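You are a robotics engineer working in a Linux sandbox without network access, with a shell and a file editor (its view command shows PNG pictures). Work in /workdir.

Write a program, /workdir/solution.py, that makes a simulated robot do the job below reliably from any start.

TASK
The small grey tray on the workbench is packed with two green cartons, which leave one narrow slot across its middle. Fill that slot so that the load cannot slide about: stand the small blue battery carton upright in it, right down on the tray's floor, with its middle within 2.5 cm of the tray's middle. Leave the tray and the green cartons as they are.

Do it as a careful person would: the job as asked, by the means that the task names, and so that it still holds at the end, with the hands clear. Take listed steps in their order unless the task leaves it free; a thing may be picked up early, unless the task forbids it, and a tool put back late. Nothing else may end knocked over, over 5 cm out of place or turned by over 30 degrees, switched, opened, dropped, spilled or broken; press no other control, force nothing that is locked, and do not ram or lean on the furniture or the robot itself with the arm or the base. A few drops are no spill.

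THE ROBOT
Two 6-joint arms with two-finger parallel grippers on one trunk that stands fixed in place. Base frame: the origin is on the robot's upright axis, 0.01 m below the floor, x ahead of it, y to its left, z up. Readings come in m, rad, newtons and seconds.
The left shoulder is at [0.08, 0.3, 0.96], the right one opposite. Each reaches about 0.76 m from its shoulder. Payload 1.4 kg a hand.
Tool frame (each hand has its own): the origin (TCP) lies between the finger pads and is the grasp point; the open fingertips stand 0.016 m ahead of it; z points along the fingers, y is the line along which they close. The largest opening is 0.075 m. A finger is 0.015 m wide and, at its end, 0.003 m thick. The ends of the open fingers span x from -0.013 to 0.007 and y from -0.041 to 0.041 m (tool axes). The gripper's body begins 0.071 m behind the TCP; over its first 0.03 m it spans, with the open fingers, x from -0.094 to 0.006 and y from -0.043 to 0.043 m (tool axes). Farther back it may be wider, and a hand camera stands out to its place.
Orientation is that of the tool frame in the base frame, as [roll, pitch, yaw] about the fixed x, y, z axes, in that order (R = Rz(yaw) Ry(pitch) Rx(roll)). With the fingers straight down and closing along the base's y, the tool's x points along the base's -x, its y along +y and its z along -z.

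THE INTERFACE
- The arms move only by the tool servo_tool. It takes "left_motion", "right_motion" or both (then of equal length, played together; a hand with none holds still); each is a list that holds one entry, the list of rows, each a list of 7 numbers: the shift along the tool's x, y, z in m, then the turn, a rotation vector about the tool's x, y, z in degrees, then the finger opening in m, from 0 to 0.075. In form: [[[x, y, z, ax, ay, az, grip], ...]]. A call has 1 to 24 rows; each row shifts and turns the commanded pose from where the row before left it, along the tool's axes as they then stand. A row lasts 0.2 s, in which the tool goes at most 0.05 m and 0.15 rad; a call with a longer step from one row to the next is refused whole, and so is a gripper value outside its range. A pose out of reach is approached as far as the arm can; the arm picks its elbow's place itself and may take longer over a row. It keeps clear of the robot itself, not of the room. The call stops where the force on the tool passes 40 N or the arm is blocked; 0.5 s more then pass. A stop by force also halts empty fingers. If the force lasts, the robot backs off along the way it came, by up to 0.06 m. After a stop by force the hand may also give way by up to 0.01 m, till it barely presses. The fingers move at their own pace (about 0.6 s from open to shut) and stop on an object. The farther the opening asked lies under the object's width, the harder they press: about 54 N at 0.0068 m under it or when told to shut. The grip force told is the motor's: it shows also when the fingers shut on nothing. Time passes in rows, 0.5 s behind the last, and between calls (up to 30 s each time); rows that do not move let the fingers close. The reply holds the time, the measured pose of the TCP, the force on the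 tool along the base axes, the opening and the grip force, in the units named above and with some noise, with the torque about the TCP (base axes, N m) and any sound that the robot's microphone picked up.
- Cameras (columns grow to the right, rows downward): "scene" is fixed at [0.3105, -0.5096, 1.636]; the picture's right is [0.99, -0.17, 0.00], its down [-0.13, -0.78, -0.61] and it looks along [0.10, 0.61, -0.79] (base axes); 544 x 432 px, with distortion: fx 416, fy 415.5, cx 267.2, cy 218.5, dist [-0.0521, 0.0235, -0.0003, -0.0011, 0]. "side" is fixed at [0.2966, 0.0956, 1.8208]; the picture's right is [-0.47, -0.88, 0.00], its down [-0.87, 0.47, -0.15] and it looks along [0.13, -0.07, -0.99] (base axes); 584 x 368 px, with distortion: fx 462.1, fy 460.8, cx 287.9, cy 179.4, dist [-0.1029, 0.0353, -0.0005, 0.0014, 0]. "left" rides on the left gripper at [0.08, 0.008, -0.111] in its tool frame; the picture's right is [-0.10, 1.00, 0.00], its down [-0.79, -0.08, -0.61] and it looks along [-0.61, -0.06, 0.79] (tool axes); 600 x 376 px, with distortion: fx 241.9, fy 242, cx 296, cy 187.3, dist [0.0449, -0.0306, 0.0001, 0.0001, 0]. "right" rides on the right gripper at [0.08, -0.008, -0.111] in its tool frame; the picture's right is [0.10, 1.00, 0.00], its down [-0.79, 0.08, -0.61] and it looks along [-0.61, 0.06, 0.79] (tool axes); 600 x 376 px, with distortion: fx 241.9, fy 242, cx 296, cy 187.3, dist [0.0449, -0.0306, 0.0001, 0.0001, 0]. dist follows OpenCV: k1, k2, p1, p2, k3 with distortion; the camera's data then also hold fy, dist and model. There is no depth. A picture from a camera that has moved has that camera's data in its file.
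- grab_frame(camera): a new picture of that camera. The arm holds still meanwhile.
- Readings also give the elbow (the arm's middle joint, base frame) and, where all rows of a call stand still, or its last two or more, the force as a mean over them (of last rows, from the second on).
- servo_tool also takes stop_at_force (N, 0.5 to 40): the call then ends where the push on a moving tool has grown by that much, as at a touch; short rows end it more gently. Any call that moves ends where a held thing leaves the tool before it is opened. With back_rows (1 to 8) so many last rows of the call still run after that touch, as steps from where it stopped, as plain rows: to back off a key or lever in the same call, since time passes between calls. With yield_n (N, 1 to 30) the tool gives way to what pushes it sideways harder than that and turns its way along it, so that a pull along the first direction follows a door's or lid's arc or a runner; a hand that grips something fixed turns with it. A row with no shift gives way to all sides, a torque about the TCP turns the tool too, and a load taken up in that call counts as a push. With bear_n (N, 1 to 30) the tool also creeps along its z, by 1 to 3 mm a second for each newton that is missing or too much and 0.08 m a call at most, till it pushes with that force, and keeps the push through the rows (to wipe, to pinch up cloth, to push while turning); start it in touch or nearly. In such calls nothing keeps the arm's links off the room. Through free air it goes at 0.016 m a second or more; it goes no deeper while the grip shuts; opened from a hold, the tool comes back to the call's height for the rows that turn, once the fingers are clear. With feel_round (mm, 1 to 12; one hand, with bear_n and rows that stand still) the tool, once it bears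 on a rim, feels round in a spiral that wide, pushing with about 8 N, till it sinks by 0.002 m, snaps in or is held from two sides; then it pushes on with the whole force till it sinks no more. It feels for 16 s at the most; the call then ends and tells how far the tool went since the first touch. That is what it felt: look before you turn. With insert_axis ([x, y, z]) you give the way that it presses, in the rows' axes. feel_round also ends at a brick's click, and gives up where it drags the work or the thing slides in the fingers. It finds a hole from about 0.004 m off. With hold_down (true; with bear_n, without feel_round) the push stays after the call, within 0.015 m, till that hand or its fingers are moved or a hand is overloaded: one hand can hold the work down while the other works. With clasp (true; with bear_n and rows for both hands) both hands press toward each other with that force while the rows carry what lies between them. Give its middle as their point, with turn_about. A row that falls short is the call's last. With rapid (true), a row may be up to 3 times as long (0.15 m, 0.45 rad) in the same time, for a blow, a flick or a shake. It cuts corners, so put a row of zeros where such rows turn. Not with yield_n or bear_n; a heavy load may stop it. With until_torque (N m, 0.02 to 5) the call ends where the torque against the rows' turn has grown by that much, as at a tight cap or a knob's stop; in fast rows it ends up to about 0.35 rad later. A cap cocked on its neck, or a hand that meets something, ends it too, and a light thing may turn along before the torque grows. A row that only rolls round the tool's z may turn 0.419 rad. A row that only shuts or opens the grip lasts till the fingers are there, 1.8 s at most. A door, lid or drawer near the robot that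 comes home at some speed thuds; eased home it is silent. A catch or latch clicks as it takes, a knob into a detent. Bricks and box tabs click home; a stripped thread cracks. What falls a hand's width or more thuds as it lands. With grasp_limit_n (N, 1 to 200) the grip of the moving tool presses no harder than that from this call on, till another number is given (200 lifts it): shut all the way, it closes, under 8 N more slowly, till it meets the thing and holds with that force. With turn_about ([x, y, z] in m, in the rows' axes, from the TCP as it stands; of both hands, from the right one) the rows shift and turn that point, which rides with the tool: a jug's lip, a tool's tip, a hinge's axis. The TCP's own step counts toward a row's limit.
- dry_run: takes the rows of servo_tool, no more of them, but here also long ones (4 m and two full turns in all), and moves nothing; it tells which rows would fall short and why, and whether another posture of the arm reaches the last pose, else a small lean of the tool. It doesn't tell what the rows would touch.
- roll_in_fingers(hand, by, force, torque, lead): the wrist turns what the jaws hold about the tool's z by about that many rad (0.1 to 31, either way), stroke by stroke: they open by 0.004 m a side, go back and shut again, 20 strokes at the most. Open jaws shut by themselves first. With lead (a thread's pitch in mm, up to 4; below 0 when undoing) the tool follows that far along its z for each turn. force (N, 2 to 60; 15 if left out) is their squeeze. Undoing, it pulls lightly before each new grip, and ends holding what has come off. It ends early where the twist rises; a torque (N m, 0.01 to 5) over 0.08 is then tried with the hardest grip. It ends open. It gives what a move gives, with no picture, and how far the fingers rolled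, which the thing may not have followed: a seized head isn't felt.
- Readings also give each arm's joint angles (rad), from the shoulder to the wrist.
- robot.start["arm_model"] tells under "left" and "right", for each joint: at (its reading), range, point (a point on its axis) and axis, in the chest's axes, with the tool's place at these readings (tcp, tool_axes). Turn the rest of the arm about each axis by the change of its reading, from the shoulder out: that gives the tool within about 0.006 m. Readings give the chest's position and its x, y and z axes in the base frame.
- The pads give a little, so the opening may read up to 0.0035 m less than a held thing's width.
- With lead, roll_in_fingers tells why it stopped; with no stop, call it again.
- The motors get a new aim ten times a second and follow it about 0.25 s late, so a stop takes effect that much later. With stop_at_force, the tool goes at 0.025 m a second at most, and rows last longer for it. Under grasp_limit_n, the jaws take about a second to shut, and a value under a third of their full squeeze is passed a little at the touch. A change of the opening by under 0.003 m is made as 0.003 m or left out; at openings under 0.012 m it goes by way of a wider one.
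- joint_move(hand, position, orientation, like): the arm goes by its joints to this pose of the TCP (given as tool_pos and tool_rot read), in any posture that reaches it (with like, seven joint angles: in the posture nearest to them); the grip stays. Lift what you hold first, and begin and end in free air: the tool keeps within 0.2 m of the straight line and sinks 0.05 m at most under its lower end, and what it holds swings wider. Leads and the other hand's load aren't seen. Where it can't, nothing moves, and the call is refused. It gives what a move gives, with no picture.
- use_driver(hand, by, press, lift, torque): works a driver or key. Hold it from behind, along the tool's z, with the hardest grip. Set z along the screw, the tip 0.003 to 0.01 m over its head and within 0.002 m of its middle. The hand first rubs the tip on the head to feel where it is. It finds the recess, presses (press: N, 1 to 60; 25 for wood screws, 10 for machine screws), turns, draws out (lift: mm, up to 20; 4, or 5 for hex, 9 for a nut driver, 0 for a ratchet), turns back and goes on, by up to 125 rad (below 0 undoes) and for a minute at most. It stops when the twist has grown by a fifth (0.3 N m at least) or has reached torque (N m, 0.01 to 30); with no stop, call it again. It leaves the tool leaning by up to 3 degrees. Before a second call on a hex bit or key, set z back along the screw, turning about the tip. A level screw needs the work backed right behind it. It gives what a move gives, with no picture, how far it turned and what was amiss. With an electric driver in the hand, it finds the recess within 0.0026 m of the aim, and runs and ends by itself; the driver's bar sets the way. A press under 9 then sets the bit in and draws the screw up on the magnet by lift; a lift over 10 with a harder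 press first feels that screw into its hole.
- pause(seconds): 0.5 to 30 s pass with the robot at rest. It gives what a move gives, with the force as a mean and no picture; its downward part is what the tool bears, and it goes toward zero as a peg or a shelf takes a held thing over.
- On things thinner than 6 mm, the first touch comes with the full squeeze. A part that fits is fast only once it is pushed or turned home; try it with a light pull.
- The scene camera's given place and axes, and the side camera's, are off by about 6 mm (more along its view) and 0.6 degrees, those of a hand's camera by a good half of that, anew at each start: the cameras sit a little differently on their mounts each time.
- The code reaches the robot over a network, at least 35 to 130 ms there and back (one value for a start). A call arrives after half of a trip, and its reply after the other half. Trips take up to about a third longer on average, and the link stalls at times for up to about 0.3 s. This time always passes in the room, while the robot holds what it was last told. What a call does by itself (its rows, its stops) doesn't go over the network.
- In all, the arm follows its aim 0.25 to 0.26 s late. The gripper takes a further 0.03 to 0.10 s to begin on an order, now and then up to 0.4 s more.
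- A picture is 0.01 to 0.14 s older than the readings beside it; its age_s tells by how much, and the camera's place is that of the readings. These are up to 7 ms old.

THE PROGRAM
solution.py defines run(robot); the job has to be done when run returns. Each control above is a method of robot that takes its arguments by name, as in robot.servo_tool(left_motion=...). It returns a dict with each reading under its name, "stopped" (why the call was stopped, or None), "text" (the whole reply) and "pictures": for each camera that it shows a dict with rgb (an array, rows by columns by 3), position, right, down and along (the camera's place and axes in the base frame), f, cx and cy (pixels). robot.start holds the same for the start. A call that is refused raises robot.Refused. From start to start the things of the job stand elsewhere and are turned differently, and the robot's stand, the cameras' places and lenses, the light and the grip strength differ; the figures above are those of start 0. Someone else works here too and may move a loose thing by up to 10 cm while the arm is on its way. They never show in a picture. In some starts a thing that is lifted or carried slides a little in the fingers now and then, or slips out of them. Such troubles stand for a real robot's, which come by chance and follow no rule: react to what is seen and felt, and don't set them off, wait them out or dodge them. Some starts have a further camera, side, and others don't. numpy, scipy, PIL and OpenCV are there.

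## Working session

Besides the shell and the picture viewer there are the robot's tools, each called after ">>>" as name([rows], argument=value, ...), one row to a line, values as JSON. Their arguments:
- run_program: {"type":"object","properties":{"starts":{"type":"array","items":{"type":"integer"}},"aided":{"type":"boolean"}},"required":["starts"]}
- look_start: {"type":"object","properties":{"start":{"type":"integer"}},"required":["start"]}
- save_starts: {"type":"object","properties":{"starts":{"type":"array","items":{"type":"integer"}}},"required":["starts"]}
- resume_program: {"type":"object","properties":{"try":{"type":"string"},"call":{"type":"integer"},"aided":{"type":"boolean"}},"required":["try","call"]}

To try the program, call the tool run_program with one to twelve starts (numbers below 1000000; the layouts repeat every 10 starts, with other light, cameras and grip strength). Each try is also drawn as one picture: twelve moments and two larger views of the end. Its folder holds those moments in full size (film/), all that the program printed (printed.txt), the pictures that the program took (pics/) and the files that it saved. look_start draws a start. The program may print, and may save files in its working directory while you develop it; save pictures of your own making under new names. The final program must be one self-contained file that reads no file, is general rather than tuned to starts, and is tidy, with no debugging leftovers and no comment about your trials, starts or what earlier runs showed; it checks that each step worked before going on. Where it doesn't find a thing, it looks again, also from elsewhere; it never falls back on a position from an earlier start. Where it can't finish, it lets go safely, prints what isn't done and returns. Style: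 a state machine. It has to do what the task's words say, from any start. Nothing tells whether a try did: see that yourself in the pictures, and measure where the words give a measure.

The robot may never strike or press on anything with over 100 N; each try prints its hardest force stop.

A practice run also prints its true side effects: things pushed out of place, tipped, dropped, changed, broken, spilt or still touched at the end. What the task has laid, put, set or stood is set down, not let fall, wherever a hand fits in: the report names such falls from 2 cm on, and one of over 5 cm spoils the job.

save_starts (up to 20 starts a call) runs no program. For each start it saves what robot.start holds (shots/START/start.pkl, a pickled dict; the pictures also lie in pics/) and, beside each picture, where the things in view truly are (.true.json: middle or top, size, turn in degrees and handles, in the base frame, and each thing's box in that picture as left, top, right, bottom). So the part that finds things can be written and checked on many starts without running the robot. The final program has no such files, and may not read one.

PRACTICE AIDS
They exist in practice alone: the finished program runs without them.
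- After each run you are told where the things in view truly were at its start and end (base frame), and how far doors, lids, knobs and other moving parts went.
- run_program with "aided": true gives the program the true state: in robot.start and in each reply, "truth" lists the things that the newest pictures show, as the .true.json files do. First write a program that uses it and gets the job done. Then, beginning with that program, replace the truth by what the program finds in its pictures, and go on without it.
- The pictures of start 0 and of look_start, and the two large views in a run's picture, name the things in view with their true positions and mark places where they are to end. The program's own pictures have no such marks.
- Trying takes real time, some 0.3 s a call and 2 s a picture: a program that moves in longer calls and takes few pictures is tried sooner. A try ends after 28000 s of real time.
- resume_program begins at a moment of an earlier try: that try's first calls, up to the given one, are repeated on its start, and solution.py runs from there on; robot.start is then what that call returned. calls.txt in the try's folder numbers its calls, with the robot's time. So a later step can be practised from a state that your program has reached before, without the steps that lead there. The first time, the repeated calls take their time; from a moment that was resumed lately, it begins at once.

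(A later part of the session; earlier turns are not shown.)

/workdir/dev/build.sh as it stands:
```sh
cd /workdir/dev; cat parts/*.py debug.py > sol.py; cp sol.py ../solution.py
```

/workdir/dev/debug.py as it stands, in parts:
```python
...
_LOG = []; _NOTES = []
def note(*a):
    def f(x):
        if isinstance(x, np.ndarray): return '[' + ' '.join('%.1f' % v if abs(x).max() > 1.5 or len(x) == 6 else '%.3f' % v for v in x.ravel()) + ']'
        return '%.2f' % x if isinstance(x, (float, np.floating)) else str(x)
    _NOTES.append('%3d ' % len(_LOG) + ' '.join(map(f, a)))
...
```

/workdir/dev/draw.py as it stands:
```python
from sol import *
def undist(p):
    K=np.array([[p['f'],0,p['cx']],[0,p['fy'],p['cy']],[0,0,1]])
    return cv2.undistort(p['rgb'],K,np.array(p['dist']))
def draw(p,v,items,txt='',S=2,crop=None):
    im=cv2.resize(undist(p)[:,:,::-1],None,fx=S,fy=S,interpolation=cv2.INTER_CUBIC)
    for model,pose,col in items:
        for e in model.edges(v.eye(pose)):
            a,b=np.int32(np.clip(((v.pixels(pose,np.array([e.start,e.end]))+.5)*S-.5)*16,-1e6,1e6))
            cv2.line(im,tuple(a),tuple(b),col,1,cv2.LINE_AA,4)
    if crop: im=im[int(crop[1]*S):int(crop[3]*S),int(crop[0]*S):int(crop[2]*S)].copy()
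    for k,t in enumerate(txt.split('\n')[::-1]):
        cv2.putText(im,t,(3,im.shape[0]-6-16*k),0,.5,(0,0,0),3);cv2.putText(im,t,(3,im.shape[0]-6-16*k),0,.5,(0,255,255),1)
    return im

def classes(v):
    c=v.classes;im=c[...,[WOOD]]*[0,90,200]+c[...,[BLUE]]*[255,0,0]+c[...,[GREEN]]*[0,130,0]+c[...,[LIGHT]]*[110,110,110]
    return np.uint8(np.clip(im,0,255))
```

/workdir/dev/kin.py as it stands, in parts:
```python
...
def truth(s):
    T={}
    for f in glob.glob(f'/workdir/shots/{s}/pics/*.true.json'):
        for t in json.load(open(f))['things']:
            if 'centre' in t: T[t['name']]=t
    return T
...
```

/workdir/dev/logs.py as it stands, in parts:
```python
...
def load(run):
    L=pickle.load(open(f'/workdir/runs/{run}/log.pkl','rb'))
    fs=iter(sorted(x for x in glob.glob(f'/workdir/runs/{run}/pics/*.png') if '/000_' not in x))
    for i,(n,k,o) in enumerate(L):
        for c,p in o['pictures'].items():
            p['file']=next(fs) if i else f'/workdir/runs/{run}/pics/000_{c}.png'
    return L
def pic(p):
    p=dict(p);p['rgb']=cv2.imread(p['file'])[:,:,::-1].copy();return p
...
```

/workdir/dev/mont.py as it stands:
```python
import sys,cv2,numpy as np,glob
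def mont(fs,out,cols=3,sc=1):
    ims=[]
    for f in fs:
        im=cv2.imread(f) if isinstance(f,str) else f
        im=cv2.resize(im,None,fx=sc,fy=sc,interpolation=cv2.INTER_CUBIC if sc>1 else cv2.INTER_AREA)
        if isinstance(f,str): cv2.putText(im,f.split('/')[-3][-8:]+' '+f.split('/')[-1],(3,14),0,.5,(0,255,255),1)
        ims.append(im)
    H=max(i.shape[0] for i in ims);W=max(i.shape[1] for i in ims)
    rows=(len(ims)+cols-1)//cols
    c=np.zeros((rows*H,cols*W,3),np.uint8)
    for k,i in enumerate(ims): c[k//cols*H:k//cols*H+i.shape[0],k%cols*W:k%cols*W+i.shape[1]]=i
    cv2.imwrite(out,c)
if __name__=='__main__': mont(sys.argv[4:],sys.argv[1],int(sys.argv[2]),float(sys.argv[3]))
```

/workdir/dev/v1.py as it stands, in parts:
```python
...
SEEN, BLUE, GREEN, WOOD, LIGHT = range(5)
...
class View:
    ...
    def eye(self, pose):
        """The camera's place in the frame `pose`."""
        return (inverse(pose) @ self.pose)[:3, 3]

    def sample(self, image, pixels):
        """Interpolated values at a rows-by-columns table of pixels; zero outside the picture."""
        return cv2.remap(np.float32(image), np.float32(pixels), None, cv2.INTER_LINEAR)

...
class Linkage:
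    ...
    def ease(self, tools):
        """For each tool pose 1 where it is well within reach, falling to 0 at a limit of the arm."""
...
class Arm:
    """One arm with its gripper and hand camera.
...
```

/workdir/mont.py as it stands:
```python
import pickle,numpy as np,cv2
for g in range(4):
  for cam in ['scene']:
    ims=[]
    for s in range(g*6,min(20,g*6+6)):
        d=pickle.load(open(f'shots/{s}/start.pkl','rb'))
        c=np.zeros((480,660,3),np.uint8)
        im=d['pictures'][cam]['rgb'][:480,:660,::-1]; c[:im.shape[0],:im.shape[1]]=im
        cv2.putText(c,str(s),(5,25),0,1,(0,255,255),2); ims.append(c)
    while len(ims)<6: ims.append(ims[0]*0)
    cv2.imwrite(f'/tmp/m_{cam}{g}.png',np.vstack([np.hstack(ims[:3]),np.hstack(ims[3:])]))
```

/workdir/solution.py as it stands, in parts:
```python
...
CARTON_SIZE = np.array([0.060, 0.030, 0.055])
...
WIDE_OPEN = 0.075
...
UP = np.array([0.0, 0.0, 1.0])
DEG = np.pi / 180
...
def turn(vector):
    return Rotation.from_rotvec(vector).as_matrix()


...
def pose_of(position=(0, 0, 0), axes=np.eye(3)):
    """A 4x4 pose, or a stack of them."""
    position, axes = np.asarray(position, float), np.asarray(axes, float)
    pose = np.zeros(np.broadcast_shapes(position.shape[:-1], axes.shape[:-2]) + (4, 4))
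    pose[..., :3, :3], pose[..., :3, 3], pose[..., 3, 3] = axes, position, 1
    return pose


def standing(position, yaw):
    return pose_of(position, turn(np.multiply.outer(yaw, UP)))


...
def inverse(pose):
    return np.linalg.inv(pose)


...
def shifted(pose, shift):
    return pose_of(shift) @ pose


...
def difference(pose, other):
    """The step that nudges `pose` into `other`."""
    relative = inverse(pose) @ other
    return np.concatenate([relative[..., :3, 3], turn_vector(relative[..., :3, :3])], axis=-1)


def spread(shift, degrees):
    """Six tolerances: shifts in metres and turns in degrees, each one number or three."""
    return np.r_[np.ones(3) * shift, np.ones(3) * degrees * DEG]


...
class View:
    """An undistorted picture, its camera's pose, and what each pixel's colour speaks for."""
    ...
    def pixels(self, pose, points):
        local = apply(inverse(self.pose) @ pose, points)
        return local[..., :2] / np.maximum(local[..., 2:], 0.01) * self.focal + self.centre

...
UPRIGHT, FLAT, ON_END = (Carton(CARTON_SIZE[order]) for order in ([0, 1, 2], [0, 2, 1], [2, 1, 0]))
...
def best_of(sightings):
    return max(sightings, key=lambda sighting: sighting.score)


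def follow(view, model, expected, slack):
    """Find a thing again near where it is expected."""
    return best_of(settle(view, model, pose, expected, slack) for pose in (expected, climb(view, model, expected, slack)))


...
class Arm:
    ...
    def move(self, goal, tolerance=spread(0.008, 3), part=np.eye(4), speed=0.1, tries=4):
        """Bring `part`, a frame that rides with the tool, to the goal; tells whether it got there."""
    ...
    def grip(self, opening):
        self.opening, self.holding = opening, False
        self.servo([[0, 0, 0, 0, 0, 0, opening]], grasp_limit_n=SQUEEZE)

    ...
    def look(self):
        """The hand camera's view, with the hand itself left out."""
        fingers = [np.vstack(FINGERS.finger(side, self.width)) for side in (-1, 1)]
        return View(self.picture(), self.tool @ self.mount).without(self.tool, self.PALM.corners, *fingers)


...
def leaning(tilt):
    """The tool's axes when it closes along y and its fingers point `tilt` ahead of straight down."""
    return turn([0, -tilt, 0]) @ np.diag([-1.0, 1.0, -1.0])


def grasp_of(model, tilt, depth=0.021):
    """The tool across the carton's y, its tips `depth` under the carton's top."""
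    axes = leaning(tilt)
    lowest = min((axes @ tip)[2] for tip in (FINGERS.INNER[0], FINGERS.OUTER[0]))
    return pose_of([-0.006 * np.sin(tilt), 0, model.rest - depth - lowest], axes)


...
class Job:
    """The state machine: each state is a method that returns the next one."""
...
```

```bash
cd /workdir/runs; grep -E "force|reach|full|STOP|Error" 010_start*/notes.txt; cd ..; python3 dev/mont.py /tmp/a.png 3 .9 $(ls runs/010_start36/pics/*right.png | tail -3)
```

```text
010_start33/notes.txt: 23 full 0.00 75.10
010_start33/notes.txt: 69 reach [657.0 2.1 1100.3] [-620.8 -1001.0 454.3] 0.34
010_start33/notes.txt: 70 reach [657.1 2.1 1098.7] [-570.8 -1001.0 454.3] 0.42
010_start33/notes.txt: 71 reach [655.8 2.1 1104.6] [-520.8 -1001.0 454.3] 0.36
010_start33/notes.txt: 72 reach [655.5 1.7 1104.9] [-570.8 -1001.0 454.3] 0.30
010_start33/notes.txt: 73 reach [655.5 1.7 1105.0] [-620.8 -1001.0 454.3] 0.30
010_start33/notes.txt: 74 reach [655.3 1.5 1104.2] [-670.8 -1001.0 454.3] 0.30
010_start36/notes.txt: 25 full 49.90 29.60
010_start36/notes.txt: 40 reach [552.6 -295.3 1054.0] [553.5 -297.1 1052.0] 0.95
010_start36/notes.txt: 41 reach [593.5 -295.9 1058.0] [603.5 -297.1 1052.0] 0.28
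010_start36/notes.txt: 42 reach [593.1 -295.9 1055.1] [653.5 -297.1 1052.0] 0.29
010_start36/notes.txt: 43 reach [544.6 -295.9 1039.6] [603.5 -297.1 1052.0] 1.04
010_start36/notes.txt: 44 reach [493.8 -296.3 1047.9] [553.5 -297.1 1052.0] 1.33
010_start36/notes.txt: 45 reach [443.3 -296.6 1049.4] [503.5 -297.1 1052.0] 1.57
010_start48/notes.txt: 30 force 20 19.90 29.70 0.99 [0.8 -0.1 -2.4 0.0 -0.3 0.1]
010_start48/notes.txt: 32 force 10 10.60 30.00 0.99 [0.8 -0.1 -2.4 0.1 -0.3 0.1]
010_start48/notes.txt: 34 force 7 10.70 30.00 0.99 [0.8 -0.1 -2.4 0.1 -0.3 0.1]
010_start48/notes.txt: 36 force 5 5.80 30.00 1.00 [0.7 -0.0 -2.3 0.1 -0.5 0.2]
010_start48/notes.txt: 38 force 4 5.40 30.00 1.00 [0.6 -0.0 -2.2 0.1 -0.5 0.2]
010_start48/notes.txt: 40 force 3 5.40 30.00 1.00 [0.6 -0.0 -2.3 0.2 -0.4 0.2]
010_start48/notes.txt: 42 force 2 5.60 30.00 1.00 [0.6 -0.0 -2.2 0.1 -0.5 0.2]
010_start48/notes.txt: 44 force 1.50 5.50 30.00 1.00 [0.6 0.0 -2.3 0.1 -0.4 0.3]
010_start48/notes.txt: 46 force 1 4.90 30.00 0.99 [0.6 0.0 -2.4 0.1 -0.3 0.3]
```

View /tmp/a.png

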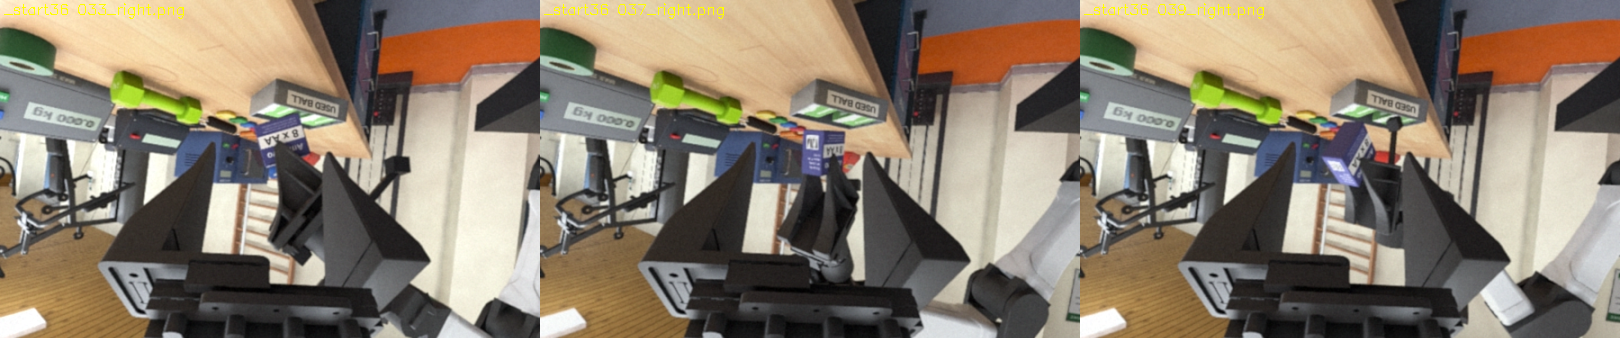

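```bash
cd /workdir/dev; cat > exp1.py <<'E'

class Exp(Job):
    def plan(self):
        global SQUEEZE
        Job.plan(self)
        t = self.transfer
        SQUEEZE = self.forces.pop(0)
        self.transfer = t._replace(grasp=pose_of([-0.036, 0, 0.014], leaning(52 * DEG)))
        return self.approach
    forces = [6, 4, 2.5, 1.5]
    def lift(self):
        arm = self.arm
        note('force', SQUEEZE, _LOG[-1][2][arm.hand + '_grip_force'])
        for h in (0.012, 0.024):
            arm.move(self.carton @ pose_of(UP * h) @ self.transfer.grasp, spread([0.005, 0.01, 0.005], 4), speed=0.03)
            seeds = [arm.tool @ pose_of([0, 0, .012]) @ pose_of([0, 0, 0], turn([0, a * DEG, 0])) @ pose_of([0, 0, -.012]) @ self.held for a in range(0, 90, 10)]
            v = arm.look()
            s = best_of(follow(v, UPRIGHT, seed, spread([0.004, 0.001, 0.004], [0.5, 5, 0.5])) for seed in seeds)
            note('force', h * 1000, _LOG[-2][2][arm.hand + '_grip_force'], s.score, difference(arm.tool @ inverse(self.transfer.grasp), s.pose) / spread(.001, 1))
        if abs(difference(arm.tool @ inverse(self.transfer.grasp), s.pose)[4]) > .5: self.forces = []
        else: arm.move(self.carton @ self.transfer.grasp, spread(0.003, 4), speed=0.03)
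        arm.grip(WIDE_OPEN); arm.move(shifted(arm.tool, [-.05, 0, .08]))
        return self.survey if self.forces else None
def run(robot):
    Exp(robot).run()
E
cat parts/*.py exp1.py debug.py > ../solution.py
cat > t_tex.py <<'E'
from logs import *
from draw import *
from mont import mont
ims=[]
def unwrap(p,v,P,faces):
    im=undist(p)[:,:,::-1];h=CARTON_SIZE/2
    for ax,sg in faces:
        u,w=[i for i in range(3) if i!=ax]
        U,Wd=np.meshgrid(np.arange(-h[u]-.003,h[u]+.003,.0002),np.arange(h[w]+.003,-h[w]-.003,-.0002))
        pts=np.zeros(U.shape+(3,));pts[...,u]=U;pts[...,w]=Wd;pts[...,ax]=sg*h[ax]
        o=cv2.remap(im,np.float32(v.pixels(P,pts.reshape(-1,3)).reshape(U.shape+(2,))),None,cv2.INTER_LINEAR);ims.append(o)
        g=o[...,1]>(np.percentile(o[20:-20,20:-20,1],15)+np.percentile(o[20:-20,20:-20,1],97))/2
        print(ax,sg,'rows',[(round(Wd[i,0]*1e3),int(10*g[i,20:-20].mean())) for i in range(15,len(g)-14,10) if g[i,20:-20].mean()>.1],'cols',[(round(U[0,i]*1e3),int(10*g[20:-20,i].mean())) for i in range(15,g.shape[1]-14,10) if g[20:-20,i].mean()>.1])
L=load('010_start36')
ps=[o['pictures']['right'] for n,k,o in L if 'right' in o['pictures']]
for p,yaw in((ps[-3],-20),):
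    p=pic(p);v=View(p);seed=standing([.48,.03,1.0],yaw*DEG)@pose_of(axes=leaning(60*DEG))@inverse(grasp_of(UPRIGHT,34*DEG))
    s=follow(v,UPRIGHT,seed,spread(.012,5));print(s.score);unwrap(p,v,s.pose,[(1,-1)])
ps=[o['pictures']['left'] for n,k,o in L if 'left' in o['pictures']]
p=pic(ps[3]);v=View(p);s=follow(v,UPRIGHT,standing([.492,.02,.89],4*DEG),spread(.012,4));print(s.score);unwrap(p,v,s.pose,[(0,-1),(2,1)])
L=load('009_start37');p=pic(L[0][2]['pictures']['left']);v=View(p);s=follow(v,UPRIGHT,standing([.539,.076,.892],7*DEG),spread(.012,4));print(s.score);unwrap(p,v,s.pose,[(1,1),(2,1)])
mont(ims,'/tmp/a.png',5,.7)
E
python3 t_tex.py
```

```text
0.5172503526146679
1 -1 rows [(14, 1), (4, 8), (2, 7), (0, 6), (-2, 6), (-4, 6), (-6, 8), (-8, 10), (-10, 7)] cols [(-30, 2), (-28, 2), (-26, 2), (-24, 2), (-22, 1), (-20, 1), (-18, 1), (-16, 2), (-14, 2), (-12, 2), (-10, 2), (-8, 1), (-6, 1), (-4, 2), (-2, 2), (0, 2), (2, 1), (4, 1), (6, 1), (8, 1), (10, 2), (12, 3), (14, 2), (16, 2), (18, 2), (20, 4), (22, 3), (24, 3), (26, 3), (28, 2)]
1.0772882474805576
0 -1 rows [(28, 8), (18, 1), (-4, 2), (-6, 6), (-8, 2), (-10, 3), (-12, 4), (-14, 4), (-16, 2), (-18, 6), (-20, 6), (-22, 1)] cols [(-15, 7), (-9, 1), (-7, 3), (-5, 2), (-3, 2), (-1, 1), (1, 1), (3, 2), (5, 2), (7, 2), (9, 2), (15, 5)]
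2 1 rows [(9, 4), (7, 1), (3, 9), (1, 9), (-1, 9), (-3, 9), (-5, 9)] cols [(-28, 2), (-26, 3), (-24, 3), (-22, 3), (-20, 3), (-18, 3), (-16, 3), (-14, 3), (-12, 4), (-10, 4), (-8, 4), (-6, 4), (-4, 4), (-2, 4), (0, 4), (2, 4), (4, 4), (6, 4), (8, 4), (10, 4), (12, 4), (14, 4), (16, 3), (18, 3), (20, 3), (22, 3), (24, 3), (26, 3), (28, 3), (30, 4)]
1.0614846653807408
1 1 rows [(28, 10), (26, 10), (24, 9), (22, 10), (20, 10), (18, 10), (16, 10), (14, 10), (12, 10), (10, 9), (8, 9), (6, 9), (4, 8), (2, 8), (0, 5), (-2, 7), (-4, 4), (-6, 2), (-8, 1), (-10, 1)] cols [(-30, 2), (-28, 6), (-26, 5), (-24, 6), (-22, 5), (-20, 5), (-18, 6), (-16, 6), (-14, 6), (-12, 6), (-10, 5), (-8, 5), (-6, 5), (-4, 6), (-2, 5), (0, 6), (2, 6), (4, 6), (6, 5), (8, 5), (10, 5), (12, 5), (14, 5), (16, 4), (18, 4), (20, 4), (22, 5), (24, 4), (26, 5), (28, 4), (30, 10)]
2 1 rows [(7, 4), (5, 4), (1, 9), (-1, 9), (-3, 9), (-5, 9), (-7, 9), (-9, 2)] cols [(-28, 2), (-26, 3), (-24, 3), (-22, 3), (-20, 3), (-18, 3), (-16, 3), (-14, 3), (-12, 5), (-10, 5), (-8, 5), (-6, 5), (-4, 5), (-2, 5), (0, 6), (2, 5), (4, 5), (6, 6), (8, 5), (10, 5), (12, 5), (14, 5), (16, 3), (18, 3), (20, 3), (22, 3), (24, 3), (26, 3), (28, 3), (30, 3)]
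```

View /tmp/a.png

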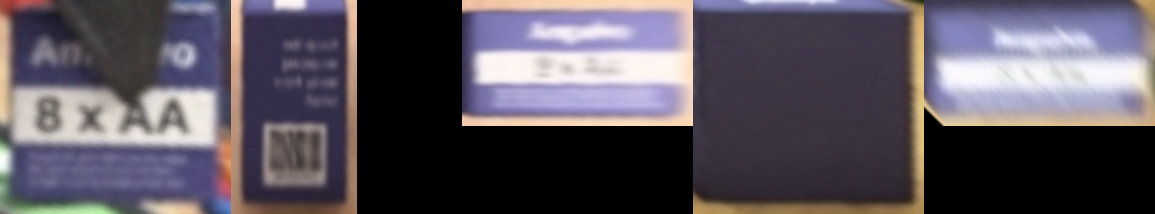

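>>> run_program(starts=[33,34])

```text
start 33: the program ran to its end; ended at 88 s after 77 calls; force stops 0; side effects: none; picture: runs/011_start33/film.png
truly, at the start (base frame, m): battery carton middle [0.472, -0.141, 0.878], turned -1.0 degrees; used ball tray top [0.492, 0.109, 0.854], turned -85.0 degrees; soap carton middle [0.488, 0.153, 0.869], turned 5.0 degrees; used ball tray middle [0.492, 0.109, 0.871], turned -85.0 degrees; soap carton middle [0.496, 0.064, 0.869], turned 5.0 degrees; red pulse sensor middle [0.713, 0.312, 0.858], turned -92.0 degrees; blue pulse sensor middle [0.713, 0.257, 0.858], turned -80.0 degrees; green pulse sensor middle [0.712, 0.202, 0.858], turned -82.0 degrees; yellow pulse sensor middle [0.711, 0.147, 0.858], turned -79.0 degrees; red table tennis bat middle [0.762, -0.456, 0.861], turned -11.0 degrees; orange hand gripper handle middle [0.796, 0.379, 0.862], turned to -0.0 degrees (shut 0.0, open 24.0); green tape roll middle [0.804, -0.209, 0.87], turned -91.0 degrees; cable stirrup handle middle [0.845, 0.23, 0.866], turned -91.0 degrees; orange hand gripper middle [0.815, 0.427, 0.862], turned -86.0 degrees; one kilo vinyl dumbbell middle [0.738, -0.018, 0.878], turned -83.0 degrees
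truly, at the end (base frame, m): battery carton middle [0.537, -0.158, 0.878], turned -3.0 degrees; used ball tray top [0.492, 0.109, 0.854], turned -85.0 degrees; soap carton middle [0.496, 0.064, 0.869], turned 5.0 degrees; used ball tray middle [0.492, 0.109, 0.871], turned -85.0 degrees; one kilo vinyl dumbbell middle [0.738, -0.018, 0.878], turned -83.0 degrees; soap carton middle [0.488, 0.153, 0.869], turned 5.0 degrees; green tape roll middle [0.804, -0.209, 0.87], turned -91.0 degrees; yellow pulse sensor middle [0.711, 0.147, 0.858], turned -79.0 degrees; red table tennis bat middle [0.762, -0.456, 0.861], turned -11.0 degrees; red pulse sensor middle [0.713, 0.312, 0.858], turned -92.0 degrees
truly, parts that move: orange hand gripper handle turns from 0 (shut) to 24 (open) degrees: -0 at the start, -0 to -0 on the way, -0 at the end; bench scale hold key slides from 0 (shut) to 3 (open) mm: -0 at the start, -0 to -0 on the way, -0 at the end; bench scale tare key slides from 0 (shut) to 3 (open) mm: -0 at the start, -0 to -0 on the way, -0 at the end

start 34: the program ran to its end; ended at 120 s after 102 calls; force stops 0; side effects: none; picture: runs/011_start34/film.png
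truly, at the start (base frame, m): battery carton middle [0.459, -0.103, 0.879], turned -7.0 degrees; used ball tray top [0.554, 0.061, 0.855], turned 124.0 degrees; soap carton middle [0.53, 0.097, 0.869], turned -146.0 degrees; green tape roll middle [0.649, -0.261, 0.87], turned -97.0 degrees; used ball tray middle [0.554, 0.061, 0.871], turned 124.0 degrees; soap carton middle [0.579, 0.024, 0.869], turned -146.0 degrees; red pulse sensor middle [0.747, 0.252, 0.858], turned -97.0 degrees; blue pulse sensor middle [0.74, 0.197, 0.858], turned -86.0 degrees; green pulse sensor middle [0.734, 0.142, 0.858], turned -88.0 degrees; red table tennis bat middle [0.718, -0.518, 0.862], turned -17.0 degrees; yellow pulse sensor middle [0.728, 0.088, 0.858], turned -85.0 degrees; one kilo vinyl dumbbell middle [0.738, -0.08, 0.878], turned -89.0 degrees; orange hand gripper handle middle [0.836, 0.31, 0.862], turned to -0.0 degrees (shut 0.0, open 24.0)
truly, at the end (base frame, m): battery carton middle [0.464, -0.103, 0.879], turned -5.0 degrees; used ball tray top [0.554, 0.061, 0.855], turned 124.0 degrees; soap carton middle [0.579, 0.024, 0.869], turned -146.0 degrees; used ball tray middle [0.554, 0.061, 0.871], turned 124.0 degrees; soap carton middle [0.53, 0.097, 0.869], turned -146.0 degrees; green tape roll middle [0.649, -0.261, 0.87], turned -97.0 degrees; one kilo vinyl dumbbell middle [0.738, -0.08, 0.878], turned -89.0 degrees; yellow pulse sensor middle [0.728, 0.088, 0.858], turned -85.0 degrees; green pulse sensor middle [0.734, 0.142, 0.858], turned -88.0 degrees
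truly, parts that move: orange hand gripper handle turns from 0 (shut) to 24 (open) degrees: -0 at the start, -0 to -0 on the way, -0 at the end
```

```bash
cd /workdir/runs; grep -E "force|STOP|DROP|Error" 011_start*/notes.txt
```

```text
011_start33/notes.txt: 20 force 4 6.20
011_start33/notes.txt: 24 force 12.00 6.10 0.92 [-4.4 -0.0 -4.1 0.0 0.8 -0.0]
011_start33/notes.txt: 26 force 24.00 5.60 0.91 [-5.4 -0.0 -2.4 0.2 -2.5 -0.0]
011_start33/notes.txt: 43 force 2.50 6.20
011_start33/notes.txt: 47 force 12.00 5.90 0.91 [-2.0 0.0 -2.2 0.1 0.9 0.0]
011_start33/notes.txt: 49 force 24.00 5.70 0.92 [-2.0 0.0 -1.8 0.2 -0.0 0.0]
011_start33/notes.txt: 64 force 1.50 5.30
011_start33/notes.txt: 68 force 12.00 5.40 0.90 [-4.9 -0.1 -1.8 0.2 -2.9 -0.1]
011_start33/notes.txt: 70 force 24.00 5.60 0.93 [-4.7 -0.0 -1.8 0.2 -2.8 -0.0]
011_start34/notes.txt: 22 force 6 5.30
011_start34/notes.txt: 25 force 12.00 4.80 0.96 [-2.0 0.0 -0.6 0.2 -2.8 -0.1]
011_start34/notes.txt: 27 force 24.00 5.60 0.96 [-0.5 0.0 -2.3 0.1 0.8 -0.0]
011_start34/notes.txt: 45 force 4 6.90
011_start34/notes.txt: 48 force 12.00 7.20 0.93 [-1.2 -0.1 5.5 0.2 -4.9 -0.0]
011_start34/notes.txt: 50 force 24.00 6.40 0.92 [-1.2 -0.0 5.5 0.1 -4.8 -0.0]
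011_start34/notes.txt: 67 force 2.50 6.10
011_start34/notes.txt: 70 force 12.00 6.50 0.86 [-0.3 -0.0 3.7 0.1 0.1 -0.0]
011_start34/notes.txt: 72 force 24.00 6.40 0.96 [-0.1 -0.0 3.6 -0.0 0.5 0.0]
011_start34/notes.txt: 93 force 1.50 5.20
011_start34/notes.txt: 96 force 12.00 5.80 0.96 [-1.6 -0.1 -0.0 -0.1 -2.9 -0.0]
011_start34/notes.txt: 98 force 24.00 5.20 1.00 [-1.4 -0.1 -0.0 -0.1 -2.9 -0.0]
```

```bash
cd /workdir/dev; sh build.sh; cat > t_map.py <<'E'
from logs import *
from mont import mont
ims=[]
class R: pass
X,Y=np.meshgrid(np.arange(.8,.2,-.004),np.arange(.55,-.55,-.004),indexing='ij')
for s in range(30,40):
    L=load(f'009_start{s}');z=kin.truth(s)['used ball tray']['foot_top_z'][0]
    vs={}
    for n,k,o in L[1:]:
        for c,p in o['pictures'].items():
            if c in('scene','side') and c not in vs: vs[c]=View(pic(p))
    m=[v.sample(v.classes[...,WOOD],v.pixels(np.eye(4),np.dstack([X,Y,X*0+z]))) for v in vs.values()]
    im=np.uint8(np.dstack([m[0]*0,m[0],m[-1]])*200).copy()
    for y in(.3,-.3): cv2.circle(im,(int((.55-y)/.004),int((.8-.06)/.004)),int(.44/.004),(255,255,0),1)
    ims.append(im)
mont(ims,'/tmp/a.png',4,1)
r=R();r.start=L[0][2];A=Arm(r,'left')
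tilts=np.arange(-45,66,3)
for rad in(.36,.40,.42,.44,.46,.48,.5,.54):
    o=[]
    for yaw in(0,30,60,75,90,105,120):
        e=A.linkage.ease(np.array([[standing([.06+rad,.3,z],yaw*DEG)@pose_of(axes=leaning(t*DEG)) for t in tilts] for z in(.89,.93)])).min(0)
        ok=tilts[e>.4];o.append('%3d..%2d'%(ok.min(),ok.max()) if len(ok) else '   --  ')
    print(rad,' '.join(o))
E
python3 t_map.py
```

```text
0.36  -3..63  -6..63 -12..63 -24..63 -45..45 -45..21 -45..-9
0.4   0..63   0..63  -6..63 -12..63 -39..39 -45..18 -45..-12
0.42   3..63   3..63   0..63  -6..63 -33..33 -45..12 -45..-15
0.44   6..63   6..63   6..63   3..63 -18..18 -45.. 6 -45..-18
0.46   9..63   9..63   9..63  12..63    --   -45.. 0 -45..-18
0.48  12..63  12..63  15..63  24..63    --   -45..-12 -45..-21
0.5  18..63  18..63  24..63  42..63    --   -45..-24 -45..-24
0.54  27..63  30..63  42..63    --      --      --   -42..-33
```

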